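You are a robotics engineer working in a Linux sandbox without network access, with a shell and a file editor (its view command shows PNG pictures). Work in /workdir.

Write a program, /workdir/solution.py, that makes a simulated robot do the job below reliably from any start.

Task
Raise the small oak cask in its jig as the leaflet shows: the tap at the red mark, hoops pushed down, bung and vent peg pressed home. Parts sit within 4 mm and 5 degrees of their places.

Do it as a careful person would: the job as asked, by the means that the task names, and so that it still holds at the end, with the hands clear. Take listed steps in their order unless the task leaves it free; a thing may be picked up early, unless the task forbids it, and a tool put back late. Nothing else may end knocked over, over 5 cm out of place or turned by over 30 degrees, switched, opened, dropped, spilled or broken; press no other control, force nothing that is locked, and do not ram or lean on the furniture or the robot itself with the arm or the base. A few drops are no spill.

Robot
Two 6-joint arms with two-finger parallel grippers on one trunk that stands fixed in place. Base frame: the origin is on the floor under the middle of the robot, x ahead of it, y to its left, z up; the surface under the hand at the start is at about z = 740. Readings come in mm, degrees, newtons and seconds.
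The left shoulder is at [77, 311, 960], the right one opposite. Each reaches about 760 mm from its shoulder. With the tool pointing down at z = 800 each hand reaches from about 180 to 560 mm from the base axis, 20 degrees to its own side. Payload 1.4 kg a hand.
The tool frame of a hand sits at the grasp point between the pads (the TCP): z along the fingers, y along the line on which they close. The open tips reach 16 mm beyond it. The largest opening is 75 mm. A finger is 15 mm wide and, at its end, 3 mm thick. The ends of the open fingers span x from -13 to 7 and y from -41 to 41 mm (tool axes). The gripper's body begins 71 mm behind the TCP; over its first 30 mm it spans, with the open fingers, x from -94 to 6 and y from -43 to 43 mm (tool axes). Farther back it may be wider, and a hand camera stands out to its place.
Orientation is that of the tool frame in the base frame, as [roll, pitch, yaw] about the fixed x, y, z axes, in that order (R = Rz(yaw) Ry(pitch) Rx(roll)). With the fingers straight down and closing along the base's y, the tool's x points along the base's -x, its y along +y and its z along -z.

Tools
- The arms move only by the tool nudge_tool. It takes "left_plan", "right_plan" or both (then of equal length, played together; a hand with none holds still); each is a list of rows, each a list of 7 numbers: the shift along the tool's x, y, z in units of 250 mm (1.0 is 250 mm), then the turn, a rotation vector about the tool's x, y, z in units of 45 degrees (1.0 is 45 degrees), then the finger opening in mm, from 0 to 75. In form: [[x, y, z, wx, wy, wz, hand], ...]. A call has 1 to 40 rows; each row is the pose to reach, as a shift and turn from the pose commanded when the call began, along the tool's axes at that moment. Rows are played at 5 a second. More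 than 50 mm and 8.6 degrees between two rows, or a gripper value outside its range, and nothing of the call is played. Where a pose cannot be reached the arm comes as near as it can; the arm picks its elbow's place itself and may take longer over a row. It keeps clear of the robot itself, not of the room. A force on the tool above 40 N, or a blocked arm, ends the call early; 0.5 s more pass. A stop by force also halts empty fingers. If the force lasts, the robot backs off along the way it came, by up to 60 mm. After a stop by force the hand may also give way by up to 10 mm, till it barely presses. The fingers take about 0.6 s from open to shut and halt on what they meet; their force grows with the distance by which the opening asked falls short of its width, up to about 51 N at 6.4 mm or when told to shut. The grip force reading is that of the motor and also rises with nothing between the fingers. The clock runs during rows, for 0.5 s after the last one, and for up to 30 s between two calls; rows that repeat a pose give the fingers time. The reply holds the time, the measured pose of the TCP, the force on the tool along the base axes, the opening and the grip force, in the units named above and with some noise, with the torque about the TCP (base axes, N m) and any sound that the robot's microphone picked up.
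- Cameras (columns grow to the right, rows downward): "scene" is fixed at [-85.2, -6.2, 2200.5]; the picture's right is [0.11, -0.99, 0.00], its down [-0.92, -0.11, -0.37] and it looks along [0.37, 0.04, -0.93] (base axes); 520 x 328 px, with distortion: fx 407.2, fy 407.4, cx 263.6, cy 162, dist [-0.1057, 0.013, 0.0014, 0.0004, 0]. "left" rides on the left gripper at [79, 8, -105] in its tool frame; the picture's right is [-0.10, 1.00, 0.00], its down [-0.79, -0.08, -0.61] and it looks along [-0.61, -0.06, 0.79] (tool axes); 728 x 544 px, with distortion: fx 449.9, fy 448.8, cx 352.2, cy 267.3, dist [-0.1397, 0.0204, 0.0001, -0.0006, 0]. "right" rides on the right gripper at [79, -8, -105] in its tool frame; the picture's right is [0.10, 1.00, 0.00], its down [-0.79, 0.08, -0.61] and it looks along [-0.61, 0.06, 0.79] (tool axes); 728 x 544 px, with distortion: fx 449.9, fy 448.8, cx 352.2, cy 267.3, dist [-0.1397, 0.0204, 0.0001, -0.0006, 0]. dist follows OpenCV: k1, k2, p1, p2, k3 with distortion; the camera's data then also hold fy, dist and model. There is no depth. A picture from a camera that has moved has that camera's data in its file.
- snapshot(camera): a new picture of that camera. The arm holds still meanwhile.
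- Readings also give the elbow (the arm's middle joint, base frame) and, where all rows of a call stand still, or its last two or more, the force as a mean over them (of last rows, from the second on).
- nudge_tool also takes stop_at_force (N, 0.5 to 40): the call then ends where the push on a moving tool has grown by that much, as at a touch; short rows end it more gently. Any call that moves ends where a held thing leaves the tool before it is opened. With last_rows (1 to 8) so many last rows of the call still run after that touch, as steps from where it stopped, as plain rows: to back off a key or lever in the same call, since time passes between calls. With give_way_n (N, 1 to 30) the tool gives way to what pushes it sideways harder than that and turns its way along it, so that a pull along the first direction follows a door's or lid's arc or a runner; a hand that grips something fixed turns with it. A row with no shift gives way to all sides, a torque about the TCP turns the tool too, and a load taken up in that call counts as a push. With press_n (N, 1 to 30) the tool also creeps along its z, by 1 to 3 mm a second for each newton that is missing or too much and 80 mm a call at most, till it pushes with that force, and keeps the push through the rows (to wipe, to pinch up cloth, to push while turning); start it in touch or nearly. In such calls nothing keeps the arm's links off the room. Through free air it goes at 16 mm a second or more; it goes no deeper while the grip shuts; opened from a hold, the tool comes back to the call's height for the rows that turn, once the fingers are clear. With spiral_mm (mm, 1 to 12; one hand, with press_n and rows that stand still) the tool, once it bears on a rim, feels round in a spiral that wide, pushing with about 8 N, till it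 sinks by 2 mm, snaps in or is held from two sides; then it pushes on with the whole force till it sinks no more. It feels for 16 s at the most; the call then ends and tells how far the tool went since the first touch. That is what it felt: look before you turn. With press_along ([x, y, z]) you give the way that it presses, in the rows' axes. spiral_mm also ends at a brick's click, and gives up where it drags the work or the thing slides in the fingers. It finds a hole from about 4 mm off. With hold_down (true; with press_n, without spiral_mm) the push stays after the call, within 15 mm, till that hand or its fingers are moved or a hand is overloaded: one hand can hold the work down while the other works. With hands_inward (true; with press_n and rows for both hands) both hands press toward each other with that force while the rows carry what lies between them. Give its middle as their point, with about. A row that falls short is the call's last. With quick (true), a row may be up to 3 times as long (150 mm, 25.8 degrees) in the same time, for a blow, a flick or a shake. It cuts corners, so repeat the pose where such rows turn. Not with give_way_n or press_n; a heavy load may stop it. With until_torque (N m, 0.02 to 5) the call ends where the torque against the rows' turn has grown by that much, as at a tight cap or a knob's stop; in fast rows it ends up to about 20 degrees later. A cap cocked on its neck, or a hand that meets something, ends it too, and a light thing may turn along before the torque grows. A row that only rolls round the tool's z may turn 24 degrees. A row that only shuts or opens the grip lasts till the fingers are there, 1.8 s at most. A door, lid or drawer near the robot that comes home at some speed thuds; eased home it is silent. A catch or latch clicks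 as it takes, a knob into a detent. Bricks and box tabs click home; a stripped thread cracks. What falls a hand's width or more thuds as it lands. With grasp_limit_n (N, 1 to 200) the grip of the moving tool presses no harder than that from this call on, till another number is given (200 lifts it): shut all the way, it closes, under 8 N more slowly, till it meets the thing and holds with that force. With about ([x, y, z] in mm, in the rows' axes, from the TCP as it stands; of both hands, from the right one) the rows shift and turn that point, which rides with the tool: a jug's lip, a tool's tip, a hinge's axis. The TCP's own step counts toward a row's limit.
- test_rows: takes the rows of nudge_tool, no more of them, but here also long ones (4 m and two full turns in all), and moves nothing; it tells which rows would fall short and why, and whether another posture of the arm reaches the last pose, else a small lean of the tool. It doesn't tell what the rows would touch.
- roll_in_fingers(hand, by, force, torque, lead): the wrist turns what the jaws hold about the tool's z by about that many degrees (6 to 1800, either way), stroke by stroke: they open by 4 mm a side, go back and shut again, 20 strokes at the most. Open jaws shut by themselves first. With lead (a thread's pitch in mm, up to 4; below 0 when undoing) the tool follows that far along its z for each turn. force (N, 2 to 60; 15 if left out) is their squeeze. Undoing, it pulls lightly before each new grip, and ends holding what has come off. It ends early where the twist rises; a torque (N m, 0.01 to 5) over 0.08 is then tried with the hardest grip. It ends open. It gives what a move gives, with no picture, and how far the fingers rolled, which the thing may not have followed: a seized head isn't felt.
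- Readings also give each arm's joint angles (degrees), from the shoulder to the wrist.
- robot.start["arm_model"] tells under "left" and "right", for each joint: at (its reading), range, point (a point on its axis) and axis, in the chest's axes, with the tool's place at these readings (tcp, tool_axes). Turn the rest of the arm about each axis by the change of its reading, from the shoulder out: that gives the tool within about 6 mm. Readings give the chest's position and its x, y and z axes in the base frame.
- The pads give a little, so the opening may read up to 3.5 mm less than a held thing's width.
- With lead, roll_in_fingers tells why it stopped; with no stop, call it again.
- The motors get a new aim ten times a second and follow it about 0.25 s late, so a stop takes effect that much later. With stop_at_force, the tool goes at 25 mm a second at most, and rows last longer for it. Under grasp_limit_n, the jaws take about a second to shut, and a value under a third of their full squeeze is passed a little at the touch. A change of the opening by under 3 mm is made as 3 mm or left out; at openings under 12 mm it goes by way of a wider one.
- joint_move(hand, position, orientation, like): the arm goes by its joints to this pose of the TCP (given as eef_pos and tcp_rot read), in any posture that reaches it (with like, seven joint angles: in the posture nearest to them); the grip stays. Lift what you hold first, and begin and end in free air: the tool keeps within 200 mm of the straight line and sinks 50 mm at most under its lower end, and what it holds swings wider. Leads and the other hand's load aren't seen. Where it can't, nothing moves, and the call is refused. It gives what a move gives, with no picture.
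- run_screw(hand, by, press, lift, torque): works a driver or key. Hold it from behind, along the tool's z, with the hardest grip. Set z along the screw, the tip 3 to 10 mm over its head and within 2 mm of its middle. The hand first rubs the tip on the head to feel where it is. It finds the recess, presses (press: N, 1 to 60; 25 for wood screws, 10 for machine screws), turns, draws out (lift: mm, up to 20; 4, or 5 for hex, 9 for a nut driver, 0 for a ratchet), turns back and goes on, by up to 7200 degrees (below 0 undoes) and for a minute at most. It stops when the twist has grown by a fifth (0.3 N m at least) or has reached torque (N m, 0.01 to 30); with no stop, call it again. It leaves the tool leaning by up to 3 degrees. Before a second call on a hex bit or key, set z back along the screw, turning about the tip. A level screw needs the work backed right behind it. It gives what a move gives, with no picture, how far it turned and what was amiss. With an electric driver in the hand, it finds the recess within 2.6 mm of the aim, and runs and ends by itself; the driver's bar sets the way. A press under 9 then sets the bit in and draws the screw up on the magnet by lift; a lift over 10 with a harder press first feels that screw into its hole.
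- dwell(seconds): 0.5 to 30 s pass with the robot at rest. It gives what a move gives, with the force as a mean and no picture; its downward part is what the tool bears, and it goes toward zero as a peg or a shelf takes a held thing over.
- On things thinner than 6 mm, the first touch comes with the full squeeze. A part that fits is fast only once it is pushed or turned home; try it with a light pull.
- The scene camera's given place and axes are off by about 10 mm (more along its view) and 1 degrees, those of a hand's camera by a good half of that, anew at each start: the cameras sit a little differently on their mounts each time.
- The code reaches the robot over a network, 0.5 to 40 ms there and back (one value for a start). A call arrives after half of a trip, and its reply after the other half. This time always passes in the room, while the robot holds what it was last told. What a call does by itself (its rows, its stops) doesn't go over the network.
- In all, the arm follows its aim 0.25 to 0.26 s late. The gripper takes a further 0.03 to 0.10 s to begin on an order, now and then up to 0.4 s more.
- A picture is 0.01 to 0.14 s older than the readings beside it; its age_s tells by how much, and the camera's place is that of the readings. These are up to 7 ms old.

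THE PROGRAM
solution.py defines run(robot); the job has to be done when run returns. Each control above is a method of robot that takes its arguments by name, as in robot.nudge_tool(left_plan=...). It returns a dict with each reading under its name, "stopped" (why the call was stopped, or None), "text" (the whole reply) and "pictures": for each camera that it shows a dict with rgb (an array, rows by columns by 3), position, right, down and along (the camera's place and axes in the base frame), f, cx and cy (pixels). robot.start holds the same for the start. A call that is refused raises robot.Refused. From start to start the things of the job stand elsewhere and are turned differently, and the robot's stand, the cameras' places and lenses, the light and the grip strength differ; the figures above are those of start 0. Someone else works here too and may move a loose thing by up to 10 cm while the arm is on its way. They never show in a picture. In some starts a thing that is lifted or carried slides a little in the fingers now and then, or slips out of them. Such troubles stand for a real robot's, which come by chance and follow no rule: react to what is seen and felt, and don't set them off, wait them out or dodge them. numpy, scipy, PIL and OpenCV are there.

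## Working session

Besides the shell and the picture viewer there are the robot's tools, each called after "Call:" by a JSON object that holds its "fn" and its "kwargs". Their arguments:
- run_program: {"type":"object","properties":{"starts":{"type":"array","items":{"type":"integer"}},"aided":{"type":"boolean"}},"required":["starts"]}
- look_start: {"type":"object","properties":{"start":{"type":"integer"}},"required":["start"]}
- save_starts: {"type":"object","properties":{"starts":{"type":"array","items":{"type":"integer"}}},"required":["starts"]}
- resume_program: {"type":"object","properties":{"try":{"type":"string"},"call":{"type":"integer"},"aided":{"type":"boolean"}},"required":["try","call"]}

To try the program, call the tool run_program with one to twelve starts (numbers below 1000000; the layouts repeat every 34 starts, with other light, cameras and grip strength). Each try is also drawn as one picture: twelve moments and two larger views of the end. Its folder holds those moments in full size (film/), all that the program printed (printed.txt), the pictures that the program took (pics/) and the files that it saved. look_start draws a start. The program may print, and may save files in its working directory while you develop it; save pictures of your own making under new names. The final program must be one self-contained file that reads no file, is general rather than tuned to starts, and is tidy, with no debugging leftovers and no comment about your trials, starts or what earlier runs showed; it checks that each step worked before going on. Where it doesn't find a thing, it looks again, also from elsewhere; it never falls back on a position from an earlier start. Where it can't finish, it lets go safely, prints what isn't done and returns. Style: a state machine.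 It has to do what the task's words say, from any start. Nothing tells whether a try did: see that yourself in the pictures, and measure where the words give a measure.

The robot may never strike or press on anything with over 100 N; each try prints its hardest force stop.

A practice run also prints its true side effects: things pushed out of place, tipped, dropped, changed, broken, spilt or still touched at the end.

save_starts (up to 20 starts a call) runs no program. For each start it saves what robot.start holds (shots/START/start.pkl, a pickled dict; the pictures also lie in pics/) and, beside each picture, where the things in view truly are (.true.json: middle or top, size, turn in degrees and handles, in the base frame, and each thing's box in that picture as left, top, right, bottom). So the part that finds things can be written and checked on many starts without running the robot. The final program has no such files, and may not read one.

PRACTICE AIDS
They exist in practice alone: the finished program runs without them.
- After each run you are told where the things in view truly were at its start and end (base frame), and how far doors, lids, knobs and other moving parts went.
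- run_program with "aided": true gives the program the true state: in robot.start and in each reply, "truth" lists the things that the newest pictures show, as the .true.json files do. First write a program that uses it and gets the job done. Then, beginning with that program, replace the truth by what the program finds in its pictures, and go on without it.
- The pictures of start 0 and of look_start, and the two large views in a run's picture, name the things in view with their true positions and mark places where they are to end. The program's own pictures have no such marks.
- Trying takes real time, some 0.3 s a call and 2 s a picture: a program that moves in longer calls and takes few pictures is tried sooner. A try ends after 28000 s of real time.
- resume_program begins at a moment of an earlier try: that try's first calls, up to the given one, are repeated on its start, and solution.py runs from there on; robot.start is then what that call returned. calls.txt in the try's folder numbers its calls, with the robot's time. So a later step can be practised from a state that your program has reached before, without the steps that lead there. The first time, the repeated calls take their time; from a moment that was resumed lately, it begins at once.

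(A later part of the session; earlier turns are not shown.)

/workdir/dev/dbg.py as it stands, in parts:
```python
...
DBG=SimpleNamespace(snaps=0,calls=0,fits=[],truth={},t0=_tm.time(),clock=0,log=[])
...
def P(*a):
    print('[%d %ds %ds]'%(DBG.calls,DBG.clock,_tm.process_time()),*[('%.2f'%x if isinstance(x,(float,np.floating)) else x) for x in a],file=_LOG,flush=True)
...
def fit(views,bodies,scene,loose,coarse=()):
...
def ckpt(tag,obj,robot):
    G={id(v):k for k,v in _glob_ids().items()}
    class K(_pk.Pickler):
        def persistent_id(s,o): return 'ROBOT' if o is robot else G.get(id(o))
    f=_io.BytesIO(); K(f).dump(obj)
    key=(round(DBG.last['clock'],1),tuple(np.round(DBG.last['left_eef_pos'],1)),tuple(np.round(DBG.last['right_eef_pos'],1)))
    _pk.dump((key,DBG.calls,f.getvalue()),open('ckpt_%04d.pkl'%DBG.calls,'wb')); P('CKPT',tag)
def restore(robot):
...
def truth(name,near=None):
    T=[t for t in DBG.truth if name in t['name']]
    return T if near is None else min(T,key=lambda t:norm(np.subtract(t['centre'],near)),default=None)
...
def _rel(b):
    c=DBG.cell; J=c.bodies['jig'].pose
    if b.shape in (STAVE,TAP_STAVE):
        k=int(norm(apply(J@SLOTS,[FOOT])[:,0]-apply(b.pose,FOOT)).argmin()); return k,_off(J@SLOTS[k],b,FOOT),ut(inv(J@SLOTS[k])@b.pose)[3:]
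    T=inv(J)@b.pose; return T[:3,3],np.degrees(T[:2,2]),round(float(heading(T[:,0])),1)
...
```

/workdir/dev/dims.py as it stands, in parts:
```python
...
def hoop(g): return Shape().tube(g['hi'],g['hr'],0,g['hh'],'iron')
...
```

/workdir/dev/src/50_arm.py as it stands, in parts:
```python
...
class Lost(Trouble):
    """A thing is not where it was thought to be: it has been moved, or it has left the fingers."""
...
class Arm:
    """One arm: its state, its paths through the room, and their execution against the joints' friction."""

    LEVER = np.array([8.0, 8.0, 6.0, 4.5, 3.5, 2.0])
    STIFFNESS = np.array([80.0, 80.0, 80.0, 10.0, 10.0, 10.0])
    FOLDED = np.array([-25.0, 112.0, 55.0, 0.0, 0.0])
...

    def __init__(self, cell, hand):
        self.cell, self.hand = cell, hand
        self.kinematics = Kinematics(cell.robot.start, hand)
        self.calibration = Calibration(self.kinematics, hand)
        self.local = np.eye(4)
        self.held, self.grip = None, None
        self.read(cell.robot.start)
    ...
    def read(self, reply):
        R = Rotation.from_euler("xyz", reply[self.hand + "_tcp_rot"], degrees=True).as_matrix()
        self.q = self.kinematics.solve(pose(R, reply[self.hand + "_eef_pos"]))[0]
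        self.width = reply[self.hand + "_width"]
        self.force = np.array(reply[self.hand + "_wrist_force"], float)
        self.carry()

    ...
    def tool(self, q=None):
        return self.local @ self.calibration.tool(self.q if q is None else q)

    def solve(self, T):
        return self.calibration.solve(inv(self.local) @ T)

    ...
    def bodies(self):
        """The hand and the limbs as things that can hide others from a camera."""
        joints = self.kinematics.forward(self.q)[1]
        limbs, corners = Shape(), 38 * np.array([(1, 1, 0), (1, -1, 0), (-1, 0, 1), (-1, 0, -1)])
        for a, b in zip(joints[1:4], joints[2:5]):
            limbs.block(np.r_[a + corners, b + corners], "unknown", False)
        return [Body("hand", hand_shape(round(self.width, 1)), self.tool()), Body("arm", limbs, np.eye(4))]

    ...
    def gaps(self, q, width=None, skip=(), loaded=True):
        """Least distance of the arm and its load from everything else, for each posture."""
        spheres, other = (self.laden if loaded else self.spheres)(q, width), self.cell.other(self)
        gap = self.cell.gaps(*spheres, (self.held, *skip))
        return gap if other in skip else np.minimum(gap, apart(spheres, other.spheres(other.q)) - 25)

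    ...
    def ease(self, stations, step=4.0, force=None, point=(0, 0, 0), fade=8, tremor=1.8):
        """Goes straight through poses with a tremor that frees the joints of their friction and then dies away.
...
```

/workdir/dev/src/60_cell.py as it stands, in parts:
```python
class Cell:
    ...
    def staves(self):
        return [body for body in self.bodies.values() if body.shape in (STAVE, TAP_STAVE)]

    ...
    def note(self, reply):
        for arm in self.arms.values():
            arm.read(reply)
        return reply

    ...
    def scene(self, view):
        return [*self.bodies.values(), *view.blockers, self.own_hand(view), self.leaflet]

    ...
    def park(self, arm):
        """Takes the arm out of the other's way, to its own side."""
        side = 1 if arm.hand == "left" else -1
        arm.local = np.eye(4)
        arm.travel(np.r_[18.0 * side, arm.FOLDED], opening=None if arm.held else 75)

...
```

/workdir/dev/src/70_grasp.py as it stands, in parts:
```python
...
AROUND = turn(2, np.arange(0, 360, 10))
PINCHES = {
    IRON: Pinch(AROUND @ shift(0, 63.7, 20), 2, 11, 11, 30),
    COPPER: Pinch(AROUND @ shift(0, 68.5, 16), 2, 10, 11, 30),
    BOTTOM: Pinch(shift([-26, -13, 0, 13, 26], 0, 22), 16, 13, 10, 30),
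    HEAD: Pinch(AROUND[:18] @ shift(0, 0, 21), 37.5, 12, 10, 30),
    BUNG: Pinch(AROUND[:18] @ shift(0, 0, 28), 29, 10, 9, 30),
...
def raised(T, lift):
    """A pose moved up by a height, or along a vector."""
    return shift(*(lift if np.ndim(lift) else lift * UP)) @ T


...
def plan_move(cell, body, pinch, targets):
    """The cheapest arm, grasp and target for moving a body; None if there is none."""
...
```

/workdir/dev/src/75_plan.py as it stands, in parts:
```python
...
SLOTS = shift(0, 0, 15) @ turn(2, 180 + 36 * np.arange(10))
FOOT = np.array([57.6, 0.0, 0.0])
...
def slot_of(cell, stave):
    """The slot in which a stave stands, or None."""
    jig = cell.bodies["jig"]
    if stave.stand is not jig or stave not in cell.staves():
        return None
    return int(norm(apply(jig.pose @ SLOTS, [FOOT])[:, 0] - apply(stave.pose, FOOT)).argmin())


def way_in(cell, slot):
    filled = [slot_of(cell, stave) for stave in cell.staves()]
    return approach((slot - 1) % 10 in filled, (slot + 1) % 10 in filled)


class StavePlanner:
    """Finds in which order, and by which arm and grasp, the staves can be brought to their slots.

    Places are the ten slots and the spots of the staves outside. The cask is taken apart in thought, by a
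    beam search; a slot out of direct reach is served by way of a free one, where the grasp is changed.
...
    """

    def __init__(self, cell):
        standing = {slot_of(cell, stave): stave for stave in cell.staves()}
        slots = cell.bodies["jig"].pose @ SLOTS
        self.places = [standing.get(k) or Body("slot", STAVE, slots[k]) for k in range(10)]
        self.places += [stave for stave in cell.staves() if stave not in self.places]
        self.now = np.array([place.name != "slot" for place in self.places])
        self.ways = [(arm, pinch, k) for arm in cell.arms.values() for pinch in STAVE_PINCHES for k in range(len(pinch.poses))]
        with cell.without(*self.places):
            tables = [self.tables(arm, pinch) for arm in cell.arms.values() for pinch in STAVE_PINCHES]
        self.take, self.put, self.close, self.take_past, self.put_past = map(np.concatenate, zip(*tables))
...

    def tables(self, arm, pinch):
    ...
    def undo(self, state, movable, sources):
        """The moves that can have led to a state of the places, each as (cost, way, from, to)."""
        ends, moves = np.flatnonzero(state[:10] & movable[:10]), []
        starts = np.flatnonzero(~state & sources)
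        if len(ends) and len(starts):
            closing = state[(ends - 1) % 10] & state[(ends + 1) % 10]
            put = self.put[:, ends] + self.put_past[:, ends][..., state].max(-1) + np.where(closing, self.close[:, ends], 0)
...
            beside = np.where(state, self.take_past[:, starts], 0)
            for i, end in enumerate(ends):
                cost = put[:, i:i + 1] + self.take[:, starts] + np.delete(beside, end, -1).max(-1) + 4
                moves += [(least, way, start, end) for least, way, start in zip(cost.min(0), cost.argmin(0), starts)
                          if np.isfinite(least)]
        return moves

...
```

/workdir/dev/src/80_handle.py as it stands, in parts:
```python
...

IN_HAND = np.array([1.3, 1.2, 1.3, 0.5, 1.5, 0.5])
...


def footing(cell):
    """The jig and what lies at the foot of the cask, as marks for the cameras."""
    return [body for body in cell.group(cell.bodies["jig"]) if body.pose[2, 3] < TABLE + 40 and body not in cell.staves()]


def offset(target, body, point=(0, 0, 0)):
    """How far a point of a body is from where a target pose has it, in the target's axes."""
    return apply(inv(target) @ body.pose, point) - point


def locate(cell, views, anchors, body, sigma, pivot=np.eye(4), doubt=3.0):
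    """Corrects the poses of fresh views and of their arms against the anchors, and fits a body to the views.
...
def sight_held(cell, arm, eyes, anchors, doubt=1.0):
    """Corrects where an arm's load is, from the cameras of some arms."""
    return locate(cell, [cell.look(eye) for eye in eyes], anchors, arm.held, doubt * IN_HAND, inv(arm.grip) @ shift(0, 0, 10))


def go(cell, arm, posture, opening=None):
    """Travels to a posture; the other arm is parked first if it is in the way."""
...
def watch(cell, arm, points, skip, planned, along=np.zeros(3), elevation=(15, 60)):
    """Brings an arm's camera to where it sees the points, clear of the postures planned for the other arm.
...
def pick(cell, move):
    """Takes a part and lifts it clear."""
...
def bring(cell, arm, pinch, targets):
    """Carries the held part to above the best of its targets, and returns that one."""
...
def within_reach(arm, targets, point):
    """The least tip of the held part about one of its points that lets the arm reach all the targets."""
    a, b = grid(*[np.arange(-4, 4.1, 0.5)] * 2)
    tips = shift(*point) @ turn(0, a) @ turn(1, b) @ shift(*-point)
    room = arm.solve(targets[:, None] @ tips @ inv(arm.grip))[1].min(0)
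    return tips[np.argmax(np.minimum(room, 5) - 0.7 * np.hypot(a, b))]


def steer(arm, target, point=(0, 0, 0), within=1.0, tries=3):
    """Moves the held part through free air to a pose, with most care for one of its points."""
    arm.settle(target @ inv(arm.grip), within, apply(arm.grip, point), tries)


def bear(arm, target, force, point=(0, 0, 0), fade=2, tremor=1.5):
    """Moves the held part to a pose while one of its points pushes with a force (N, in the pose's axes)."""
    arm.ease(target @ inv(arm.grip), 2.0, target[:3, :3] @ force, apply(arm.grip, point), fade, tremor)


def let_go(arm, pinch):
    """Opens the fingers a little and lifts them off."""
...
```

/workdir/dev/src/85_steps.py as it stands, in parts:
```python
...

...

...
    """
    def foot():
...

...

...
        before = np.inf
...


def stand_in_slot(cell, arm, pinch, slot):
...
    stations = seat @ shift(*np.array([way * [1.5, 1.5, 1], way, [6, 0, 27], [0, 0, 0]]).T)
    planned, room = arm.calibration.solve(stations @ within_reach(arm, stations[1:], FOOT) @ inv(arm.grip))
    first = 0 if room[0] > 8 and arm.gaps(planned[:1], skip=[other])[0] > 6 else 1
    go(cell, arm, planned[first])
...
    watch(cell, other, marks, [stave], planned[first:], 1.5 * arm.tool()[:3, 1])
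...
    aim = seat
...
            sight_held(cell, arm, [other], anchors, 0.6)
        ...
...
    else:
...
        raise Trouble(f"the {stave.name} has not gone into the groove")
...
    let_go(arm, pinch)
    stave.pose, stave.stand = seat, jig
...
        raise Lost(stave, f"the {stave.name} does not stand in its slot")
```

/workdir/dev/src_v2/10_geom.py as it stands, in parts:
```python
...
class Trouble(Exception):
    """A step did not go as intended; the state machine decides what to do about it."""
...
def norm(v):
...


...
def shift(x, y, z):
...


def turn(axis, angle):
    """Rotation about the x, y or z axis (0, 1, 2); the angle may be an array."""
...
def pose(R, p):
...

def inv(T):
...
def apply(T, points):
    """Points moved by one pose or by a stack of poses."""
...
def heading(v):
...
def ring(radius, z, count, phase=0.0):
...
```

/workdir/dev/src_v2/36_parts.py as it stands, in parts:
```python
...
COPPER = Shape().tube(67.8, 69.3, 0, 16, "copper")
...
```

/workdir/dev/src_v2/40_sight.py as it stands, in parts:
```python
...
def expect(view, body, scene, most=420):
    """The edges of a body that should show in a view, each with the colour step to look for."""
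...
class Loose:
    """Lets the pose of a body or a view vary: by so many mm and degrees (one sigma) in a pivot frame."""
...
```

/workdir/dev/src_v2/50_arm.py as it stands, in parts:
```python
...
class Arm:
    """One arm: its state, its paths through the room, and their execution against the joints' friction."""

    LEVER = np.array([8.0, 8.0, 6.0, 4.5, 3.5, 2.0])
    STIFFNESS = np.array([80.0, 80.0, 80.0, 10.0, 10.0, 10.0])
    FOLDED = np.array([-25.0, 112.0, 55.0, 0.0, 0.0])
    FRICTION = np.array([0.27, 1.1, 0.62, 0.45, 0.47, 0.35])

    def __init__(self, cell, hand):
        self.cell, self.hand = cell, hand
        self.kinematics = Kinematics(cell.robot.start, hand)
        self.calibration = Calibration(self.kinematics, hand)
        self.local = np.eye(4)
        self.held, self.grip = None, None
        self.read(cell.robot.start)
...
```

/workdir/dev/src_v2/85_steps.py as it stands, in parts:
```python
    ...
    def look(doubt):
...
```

View /workdir/pics/a.png

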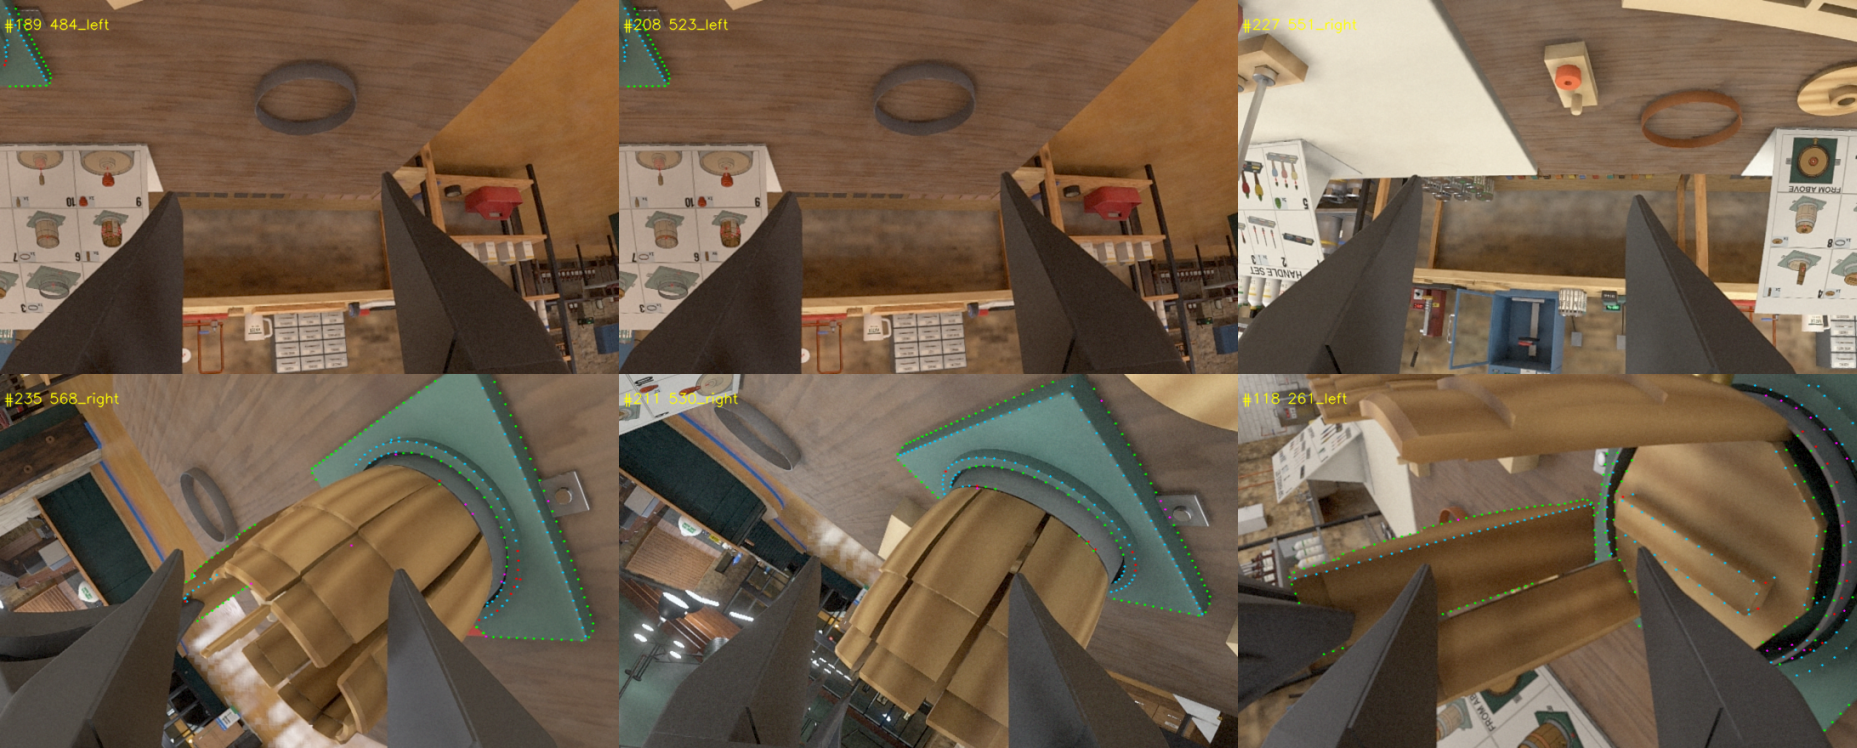

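```bash
cd /workdir/dev; python - <<'E'
def sub(f,a,b,n=1):
    s=open(f).read(); assert s.count(a)>=1,(f,a); open(f,'w').write(s.replace(a,b,n))
sub('src/50_arm.py','FRICTION = np.array([0.27, 1.1, 0.62, 0.45, 0.47, 0.35])','FRICTION = np.array([0.32, 1.05, 0.55, 0.56, 0.55, 0.43])')
f='src/75_plan.py'
sub(f,'''        self.take, self.put, self.close, self.take_past, self.put_past = map(np.concatenate, zip(*tables))
''','''        self.take, self.put, self.close, self.take_past, self.put_past = map(np.concatenate, zip(*tables))
        side = np.array([[1 if arm.hand == "left" else -1] for arm, _, _ in self.ways])
        self.remote = np.maximum(0.2 + np.cos(np.radians(heading(slots[:, :, 0]) - 35 * side)), 0)
        self.screen = np.maximum(-0.5 - np.cos(np.radians(heading(slots[:, :, 0]) - 65 * side)), 0)
''')
sub(f,'''            beside = np.where''','''            put += 7 * self.remote[:, ends] * (self.screen @ state[:10])[:, None] ** 2
            beside = np.where''')
sub(f,'''    beam search; a slot out of direct reach is served by way of a free one, where the grasp is changed.
''','''    beam search; a slot out of direct reach is served by way of a free one, where the grasp is changed.
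    Slots remote from the watching arm are best filled before those that would screen them from it.
''')
s=open('src/85_steps.py').read()
s=s[:s.index('def stand_in_slot')]+'''def feel_for_groove(arm, seat, tip, free_side):
    """Puts the held stave's foot on the hoop, slides it inward until it drops, and lets it down along the hoop.

    Returns where the foot has got to, in the seat's frame.
    """
    def foot():
        return offset(seat, arm.held, FOOT)

    def push(x, y, z, outward, down, fade=2):
        bear(arm, seat @ shift(x, y * free_side, z) @ tip, [outward, 0, -down], FOOT, fade)

    push(6, 0, 19, 0, 1.2)
    for side, inward, down in ((0, 0.5, 1.6), (1.5, 0.9, 1.6), (1.5, 0.3, 3), (3.5, 1.4, 1.6), (3, 0.3, 3), (-2, 1.4, 2), (-1.5, 0.3, 4)):
        if foot()[2] > 17.5 and foot()[0] > -8:
            push(0, side, 19.5, -inward, down)
    for side, outward, down in ((0, 0.1, 1), (1.5, 0.6, 2.5), (-1.5, -0.3, 4), (0, 0, 7)):
        before = np.inf
        while (down == 1 or foot()[2] > 2.8) and foot()[0] < 3.5 + 20 * (down == 1) and foot()[2] < min(18.5, before - 1.5):
            before = foot()[2]
            push(0.3, side, max(before - 4, 0), outward, down, 1)
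    return foot()


def stand_in_slot(cell, arm, pinch, slot):
    """Sets the held stave in a slot, while the other arm watches."""
    stave, other, jig, anchors = arm.held, cell.other(arm), cell.bodies["jig"], footing(cell)
    seat, way = jig.pose @ SLOTS[slot], way_in(cell, slot)
    stations = seat @ shift(*np.array([way * [1.5, 1.5, 1], way, [6, 0, 27], [0, 0, 0]]).T)
    planned, room = arm.calibration.solve(stations @ within_reach(arm, stations[1:], FOOT) @ inv(arm.grip))
    first = 0 if room[0] > 8 and arm.gaps(planned[:1], skip=[other])[0] > 6 else 1
    go(cell, arm, planned[first])
    marks = np.r_[apply(stave.pose, [(62, y, z) for y in (-17, 17) for z in (0, 5, 60, 135)]),
                  apply(seat, [(66, y, 22) for y in (-25, 0, 25)]), apply(jig.pose, ring(100, 14, 4, 45))]
    watch(cell, other, marks, [stave], planned[first:], 1.5 * arm.tool()[:3, 1])
    sight_held(cell, arm, [other, arm], anchors, 1.3)
    aim = seat
    for attempt in range(5):
        tip = within_reach(arm, stations[2:], FOOT)
        for x in (15, 6, 6, 6)[way[0] < 12 or attempt > 0:]:
            steer(arm, aim @ shift(x, 0, 27) @ tip, FOOT, 1.8, 2)
            sight_held(cell, arm, [other], anchors, 0.6)
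            if (np.abs(offset(aim, stave, FOOT)[:2] - [6, 0]) < [3, 2]).all():
                break
        foot = feel_for_groove(arm, aim, tip, (np.sign(way[1]) or 1) * (-1) ** (attempt // 2))
        if foot[2] < 3.5:
            break
        arm.ease(np.array([raised(stave.pose, 29 - foot[2]), aim @ shift(8, 0, 29) @ tip]) @ inv(arm.grip), fade=0)
        aim = aim @ shift(-6 if foot[2] < 11 and foot[0] > 2 else 4 if foot[0] < -6 else 0, 0, 0)
    else:
        arm.ease(stations[1] @ tip @ inv(arm.grip), fade=0)
        raise Trouble(f"the {stave.name} has not gone into the groove")
    if abs(foot[1]) > 1.5:
        bear(arm, aim @ shift(0, -0.5 * foot[1], foot[2]) @ tip, [0, 0, -0.9], FOOT, 4)
    let_go(arm, pinch)
    stave.pose, stave.stand = seat @ turn(1, 0.0), jig
    view = cell.look(other)
    if not locate(cell, [view], anchors, stave, STANDING, shift(*FOOT)) and expect(view, stave, cell.scene(view)).firm.sum() > 25:
        raise Lost(stave, f"the {stave.name} does not stand in its slot")
'''.replace("seat @ turn(1, 0.0), jig","seat, jig")
open('src/85_steps.py','w').write(s)
sub('src/80_handle.py','IN_HAND = np.array([1.3, 1.2, 1.3, 0.5, 1.5, 0.5])\n','IN_HAND = np.array([1.3, 1.2, 1.3, 0.5, 1.5, 0.5])\nSTANDING = np.array([0.5, 1.2, 0.4, 0.5, 1.6, 0.8])\n')
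E
cat > exp9.py <<'E'
def mark(tag,cell,robot): cell.note(robot.dwell(seconds=0.5)); ckpt(tag,cell,robot)
def tops(cell):
    J=cell.bodies['jig'].pose
    for s in sorted(cell.staves(),key=lambda s:slot_of(cell,s)): P(*_rel(s),'r',norm(apply(inv(J)@s.pose,[62.3,0,142])[:2]),{k:v for k,v in (truth('stave',apply(s.pose,[62,0,75])) or {}).items() if k in ('centre','tilt','yaw')})
@guarded
def run(robot):
    cell=DBG.cell=restore(robot); jig=cell.bodies['jig']; L,R=cell.arms['left'],cell.arms['right']
    marks=apply(jig.pose,np.r_[ring(60,165,8),ring(100,14,4,45)])
    for arm,el in ((L,(55,88)),(R,(30,60)),(L,(20,35))):
        watch(cell,arm,marks,[],[],elevation=el); v=cell.look(arm)
        cam=Loose(v,3*np.array([1,1,.6,.16,.16,.16]),inv(v.pose)@jig.pose); fit([v],[jig],cell.scene,[cam],[cam])
        ls=[Loose(s,STANDING,shift(*FOOT)) for s in cell.staves()]
        fit([v],cell.staves(),cell.scene,ls); tops(cell)
        cell.park(arm)
    b=cell.bodies['copper hoop']; TG=jig.pose@shift(0,0,160)@AROUND
    m=plan_move(cell,b,PINCHES[COPPER],TG); pick(cell,m); arm=m.arm; other=cell.other(arm)
    T=bring(cell,arm,m.pinch,TG)
    watch(cell,other,np.r_[marks,apply(b.pose,ring(68,8,8))],[b],[arm.q,arm.calibration.solve(T@inv(arm.grip))[0]],elevation=(25,70))
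    sight_held(cell,arm,[other],[jig],3); sight_held(cell,arm,[other,arm],[jig],1)
    steer(arm,raised(T,12)); sight_held(cell,arm,[other],[jig],1); mark('hover',cell,robot)
    steer(arm,raised(T,10)); bear(arm,raised(T,-8),[0,0,-0.5]); sight_held(cell,arm,[other],[jig],1)
    P(truth('copper'))
E
python build.py dbg.py exp9.py
```

```text
2058 lines
```

Call:
{"fn": "resume_program", "kwargs": {"try": "024_start14", "call": 534, "aided": true}}

```text
start 14: the program ran to its end; ended at 1203 s after 41 calls; force stops 0; side effects: belly hoop is still touched; picture: runs/025_start14/film.png
truly, at the start (base frame, mm): tap stave middle [350.0, -60.0, 821.0], turned -76.0 degrees; oak stave middle [376.0, -107.0, 821.0], turned -76.0 degrees; oak stave middle [389.0, -157.0, 821.0], turned -76.0 degrees; oak stave middle [402.0, -208.0, 821.0], turned -76.0 degrees; oak stave middle [415.0, -258.0, 821.0], turned -76.0 degrees; oak stave middle [399.0, 483.0, 821.0], turned -67.0 degrees; oak stave middle [419.0, 435.0, 821.0], turned -67.0 degrees; oak stave middle [441.0, 387.0, 821.0], turned -67.0 degrees; oak stave middle [460.0, 339.0, 821.0], turned -67.0 degrees; oak stave middle [480.0, 291.0, 821.0], turned -67.0 degrees; iron hoop middle [635.0, 286.0, 750.0], turned -78.0 degrees; iron hoop middle [690.0, 451.0, 750.0], turned -89.0 degrees; copper hoop middle [575.0, -271.0, 748.0], turned -80.0 degrees; cask bottom middle [646.0, 72.0, 751.0], turned -91.0 degrees; cask head middle [592.0, -75.0, 750.0], turned -64.0 degrees; rubber bung middle [355.0, -424.0, 761.0], turned -90.0 degrees
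truly, at the end (base frame, mm): tap stave middle [413.0, 91.0, 830.0], turned -90.0 degrees; oak stave middle [469.0, 32.0, 830.0], turned -19.0 degrees; oak stave middle [440.0, 127.0, 830.0], turned -126.0 degrees; oak stave middle [507.0, 30.0, 830.0], turned 16.0 degrees; oak stave middle [540.0, 54.0, 830.0], turned 54.0 degrees; oak stave middle [554.0, 92.0, 830.0], turned 92.0 degrees; oak stave middle [539.0, 129.0, 830.0], turned 127.0 degrees; oak stave middle [508.0, 150.0, 830.0], turned 163.0 degrees; oak stave middle [470.0, 149.0, 830.0], turned -161.0 degrees; oak stave middle [439.0, 55.0, 830.0], turned -55.0 degrees; iron hoop middle [490.0, 90.0, 765.0], turned -123.0 degrees; iron hoop middle [690.0, 451.0, 750.0], turned -89.0 degrees; copper hoop middle [491.0, 87.0, 899.0], turned -53.0 degrees; cask bottom middle [490.0, 90.0, 780.0], turned -90.0 degrees; cask head middle [592.0, -75.0, 750.0], turned -64.0 degrees; rubber bung middle [355.0, -424.0, 761.0], turned -90.0 degrees
```

```bash
cd /workdir; ls; ls runs; ls dev dev/src; wc -l dev/src/*.py; cat runs/025_start14/log.txt | cut -c1-220 | tail -60
```

```text
dev
pics
runs
shots
solution.py
start0
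002_start1
004_start0
005_start0
006_start0
007_start0
007_start4
008_start0
008_start1
008_start2
009_start0
009_start1
010_start0
011_start0
012_start1
013_start8
014_start0
014_start1
015_start0
015_start1
016_start0
016_start2
016_start5
017_start0
017_start2
017_start5
018_start0
019_start0
019_start14
019_start5
019_start9
020_start9
021_start9
022_start0
022_start1
022_start13
022_start14
022_start2
022_start5
022_start9
023_start0
024_start0
024_start1
024_start13
024_start14
024_start2
024_start9
025_start14
dev:
ba1.py
ba2.py
ba3.py
ba4.py
bafinger.py
build.py
ck.py
core.py
dbg.py
dims.py
edge0.py
errm.py
errm2.py
exp1.py
exp2.py
exp3.py
exp4.py
exp5.py
exp6.py
exp7.py
exp8.py
exp9.py
f1.py
f2.py
f3.py
fake.py
jigs.pkl
lay.py
lg.sh
lib0.py
off.py
shapes0.py
sheet.py
show.py
src
src_v1
src_v2
surv.py
t1.py
t10.py
t11.py
t12.py
t13.py
t14.py
t15.py
t16.py
t17.py
t18.py
t2.py
t3.py
t4.py
t5.py
t6.py
t7.py
t8.py
t9.py
tc1.pkl
tc2.pkl
tc3.pkl
vis0.py
world.py

dev/src:
10_geom.py
20_kin.py
30_shape.py
35_parts.py
36_parts.py
40_sight.py
50_arm.py
60_cell.py
65_find.py
67_survey.py
70_grasp.py
75_plan.py
80_handle.py
85_steps.py
  119 dev/src/10_geom.py
  144 dev/src/20_kin.py
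  154 dev/src/30_shape.py
   23 dev/src/35_parts.py
   40 dev/src/36_parts.py
  297 dev/src/40_sight.py
  306 dev/src/50_arm.py
  165 dev/src/60_cell.py
  122 dev/src/65_find.py
   63 dev/src/67_survey.py
  113 dev/src/70_grasp.py
  117 dev/src/75_plan.py
  184 dev/src/80_handle.py
   84 dev/src/85_steps.py
 1931 total
[537 1113s 2s] 1 [ 1.2 -0.3  0.6] [ 0.7 -0.1 -1.6] r 63.27 {'centre': [439.0, 55.0, 830.0], 'yaw': -55.0, 'tilt': 0}
[537 1113s 2s] 2 [ 0.5 -1.9  0.3] [0.1 0.1 0.6] r 63.08 {'centre': [469.0, 32.0, 830.0], 'yaw': -19.0, 'tilt': 0}
[537 1113s 2s] 3 [-0.   1.6  0.3] [-0.3 -0.   0.7] r 62.24 {'centre': [507.0, 30.0, 830.0], 'yaw': 16.0, 'tilt': 1}
[537 1113s 2s] 4 [-0.6  1.6 -0.3] [0.7 4.1 0.3] r 71.86 {'centre': [543.0, 52.0, 830.0], 'yaw': 54.0, 'tilt': 3}
[537 1113s 2s] 5 [-0.3  0.2  0.6] [-0.4  0.7 -0.6] r 63.64 {'centre': [555.0, 92.0, 830.0], 'yaw': 91.0, 'tilt': 3}
[537 1113s 2s] 6 [ 0.1 -1.1 -0. ] [ 0.2  0.7 -0.8] r 64.21 {'centre': [539.0, 129.0, 830.0], 'yaw': 127.0, 'tilt': 0}
[537 1113s 2s] 7 [-0.1  1.3  0.3] [0.1 0.7 1.1] r 64.04 {'centre': [508.0, 150.0, 830.0], 'yaw': 163.0, 'tilt': 0}
[537 1113s 2s] 8 [0.2 0.1 0.4] [-0.2  0.5  0.4] r 63.80 {'centre': [470.0, 149.0, 830.0], 'yaw': -161.0, 'tilt': 0}
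[537 1113s 2s] 9 [-0.6 -0.   0.2] [-0.4  5.2  1.2] r 74.57 {'centre': [440.0, 127.0, 830.0], 'yaw': -126.0, 'tilt': 0}
[539 1129s 2s]   watch from [-141.7 -134.8  172.3]
[541 1130s 2s]  fit#2 run ['541_right'] jig 0.95/0.83/64 [-0.2  0.  -0.3 -0.2  0.3  0.1]
[541 1130s 3s]  fit#3 run ['541_right'] first rack stave 0 0.70/0.63/6 first rack stave 1 0.60/0.68/4 first rack stave 2 0.07/0.23/24 first rack stave 3 0.68/0.76/5 first rack stave 4 0.86/0.61/20 second rack stave 0 0.7
[541 1130s 3s] 0 [ 0.1 -0.9  0.4] [-0.5  2.1 -0.2] r 67.60 {'centre': [413.0, 91.0, 830.0], 'yaw': -90.0, 'tilt': 2}
[541 1130s 3s] 1 [ 0.1 -1.5  0.9] [ 0.1  0.7 -1.4] r 64.30 {'centre': [439.0, 55.0, 830.0], 'yaw': -55.0, 'tilt': 0}
[541 1130s 3s] 2 [-0.1 -2.4  0.3] [ 0.2  0.5 -1.2] r 63.63 {'centre': [469.0, 32.0, 830.0], 'yaw': -19.0, 'tilt': 0}
[541 1130s 3s] 3 [-0.2  0.3  0.1] [-0.1  1.1 -1.4] r 64.94 {'centre': [507.0, 30.0, 830.0], 'yaw': 16.0, 'tilt': 1}
[541 1130s 3s] 4 [-0.4  2.2 -0.1] [-0.2  3.9  0.1] r 71.57 {'centre': [543.0, 52.0, 830.0], 'yaw': 54.0, 'tilt': 3}
[541 1130s 3s] 5 [0.  0.4 0.9] [-1.4  2.6 -1.4] r 68.91 {'centre': [555.0, 92.0, 830.0], 'yaw': 91.0, 'tilt': 3}
[541 1130s 3s] 6 [0.1 1.7 0.4] [-0.5  1.5 -0.2] r 66.12 {'centre': [539.0, 129.0, 830.0], 'yaw': 127.0, 'tilt': 0}
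[541 1130s 3s] 7 [0.  1.9 0.4] [0.5 1.4 1.3] r 65.83 {'centre': [508.0, 150.0, 830.0], 'yaw': 163.0, 'tilt': 0}
[541 1130s 3s] 8 [ 0.4 -0.3  0.4] [0.3 1.  1. ] r 65.21 {'centre': [470.0, 149.0, 830.0], 'yaw': -161.0, 'tilt': 0}
[541 1130s 3s] 9 [-1.3 -1.7  0.3] [-0.   3.8  2.2] r 70.46 {'centre': [440.0, 127.0, 830.0], 'yaw': -126.0, 'tilt': 0}
[543 1142s 3s]   watch from [-103.3  216.6  162.2]
[545 1143s 3s]  fit#4 run ['545_left'] jig 0.96/0.88/59 [-0.9  0.1 -0.6  0.1  0.5  0. ]
[545 1143s 4s]  fit#5 run ['545_left'] first rack stave 0 0.82/0.65/21 first rack stave 1 0.70/0.67/8 first rack stave 2 0.83/0.57/12 first rack stave 3 0.63/0.59/9 first rack stave 4 0.91/0.80/21 second rack stave 0 0.8
[545 1143s 4s] 0 [-0.4 -1.   0.3] [-0.5  1.7  0.1] r 66.13 {'centre': [413.0, 91.0, 830.0], 'yaw': -90.0, 'tilt': 2}
[545 1143s 4s] 1 [ 0.1 -1.8  0.8] [-0.1  0.2 -1.3] r 63.09 {'centre': [439.0, 55.0, 830.0], 'yaw': -55.0, 'tilt': 0}
[545 1143s 4s] 2 [-0.1 -2.   0.4] [-0.2  0.3 -0.8] r 62.93 {'centre': [469.0, 32.0, 830.0], 'yaw': -19.0, 'tilt': 0}
[545 1143s 4s] 3 [-0.2  1.8  0.1] [-0.2 -0.  -1.5] r 62.10 {'centre': [507.0, 30.0, 830.0], 'yaw': 16.0, 'tilt': 1}
[545 1143s 4s] 4 [-0.5  0.7 -0.1] [0.2 3.5 0.1] r 70.47 {'centre': [543.0, 52.0, 830.0], 'yaw': 54.0, 'tilt': 3}
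[545 1143s 4s] 5 [ 0.1 -0.   0.9] [-0.9  3.2  0.2] r 70.26 {'centre': [555.0, 92.0, 830.0], 'yaw': 91.0, 'tilt': 3}
[545 1143s 4s] 6 [0.2 1.3 0.5] [-0.1  0.5  0.4] r 63.70 {'centre': [539.0, 129.0, 830.0], 'yaw': 127.0, 'tilt': 0}
[545 1143s 4s] 7 [0.9 1.5 0.3] [ 0.5 -0.1  1.5] r 63.06 {'centre': [508.0, 150.0, 830.0], 'yaw': 163.0, 'tilt': 0}
[545 1143s 4s] 8 [ 0.9  0.3 -0.2] [ 0.2 -0.6  0.5] r 61.75 {'centre': [470.0, 149.0, 830.0], 'yaw': -161.0, 'tilt': 0}
[545 1143s 4s] 9 [-0.5  0.3  0.4] [-0.6  1.6  2.5] r 65.78 {'centre': [440.0, 127.0, 830.0], 'yaw': -126.0, 'tilt': 0}
[549 1155s 4s]  fit#6 locate ['549_right'] copper hoop 0.97/0.47/89 [-0.3  0.9  3.7 -0.2  0.3  0.2]
[549 1155s 4s]   locate copper hoop True
[552 1159s 5s]  fit#7 locate ['552_right'] copper hoop 0.98/0.46/89 [-0.1 -0.7  0.5 -0.   0.  -0. ]
[552 1159s 5s]   locate copper hoop True
[553 1163s 5s]   reached copper hoop right lean 35 skew 0 err [ 0.7 -0.3  1. ]
[556 1167s 5s]   picked copper hoop right w 1.90 q [-1.5 38.6 87.8 18.6 11.4 14.7]
[558 1179s 5s]   watch from [-137.2   77.   248.9]
[560 1180s 5s]  fit#8 locate ['560_left'] jig 0.96/0.79/41 [ 0.2  1.1 -1.2  0.  -0.   0.1]
[560 1180s 6s]  fit#9 locate ['560_left'] jig 0.96/0.78/41 copper hoop 0.96/0.45/108 [ 2.1  3.7  2.1 -2.3  0.1  1.5] [-0.1  0.4 -0.2 -0.1 -0.1  0. ]
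[560 1180s 6s]   locate copper hoop True [ -3.    2.9 190.1] [ 0.5 -2.4] 29.90
[564 1182s 6s]  fit#10 locate ['562_left'] jig 0.96/0.77/41 [-0.1  0.3  0.1 -0.1 -0.   0. ]
[564 1182s 6s]  fit#11 locate ['564_right'] jig 0.61/0.00/6 [-3.1  0.  -1.   0.1  0.4 -0.1]
[564 1182s 6s]  fit#12 locate ['562_left', '564_right'] jig 0.95/0.79/47 copper hoop 0.92/0.46/185 [-0.   0.4 -0.4  0.1 -0.3 -0.1] [-0.3  0.1  0.2 -0.  -0.1 -0. ] [-2.2  2.8 -1.8  0.4  0.4  0.2]
[564 1182s 6s]   locate copper hoop True [ -3.3   3.1 190.1] [ 0.2 -2.3] 29.90
[566 1188s 6s]   steer [-0.5 -0.3  0.3]
[568 1189s 6s]  fit#13 locate ['568_left'] jig 0.96/0.80/41 [ 0.1  0.4 -0.3 -0.2 -0.  -0. ]
[568 1189s 7s]  fit#14 locate ['568_left'] jig 0.96/0.80/42 copper hoop 0.96/0.53/109 [-0.7 -0.6  0.1  0.2 -0.1  0. ] [-0.4  0.5 -0.2 -0.2 -0.2  0. ]
[568 1189s 7s]   locate copper hoop True [  0.6  -1.  172.2] [0.  0.3] 29.80
[569 1191s 7s] CKPT hover
[572 1198s 7s]   steer [-0.2  0.7 -1.6]
[573 1201s 7s]   bear [ 0.   0.  -0.5] -> [ -0.9  -2.1 152.2] [0.3 0.2] 30.10 w 1.90
[575 1202s 7s]  fit#15 locate ['575_left'] jig 0.96/0.78/42 [ 0.1 -0.3 -0.   0.1 -0.   0. ]
[575 1202s 7s]  fit#16 locate ['575_left'] jig 0.96/0.75/43 copper hoop 0.87/0.48/83 [ 0.5  0.1  1.2 -0.5 -0.6  0.4] [-0.4  1.1  0.2 -0.4 -0.2 -0. ]
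[575 1202s 7s]   locate copper hoop True [ -0.8  -1.7 151.3] [-0.3 -0.5] 30.00
[575 1202s 7s] [{'name': 'copper hoop', 'centre': [491.0, 87.0, 899.0], 'size': [140.0, 140.0, 16.0], 'yaw': -53.0, 'tilt': 0, 'foot_top_z': [891.0, 907.0]}]
```

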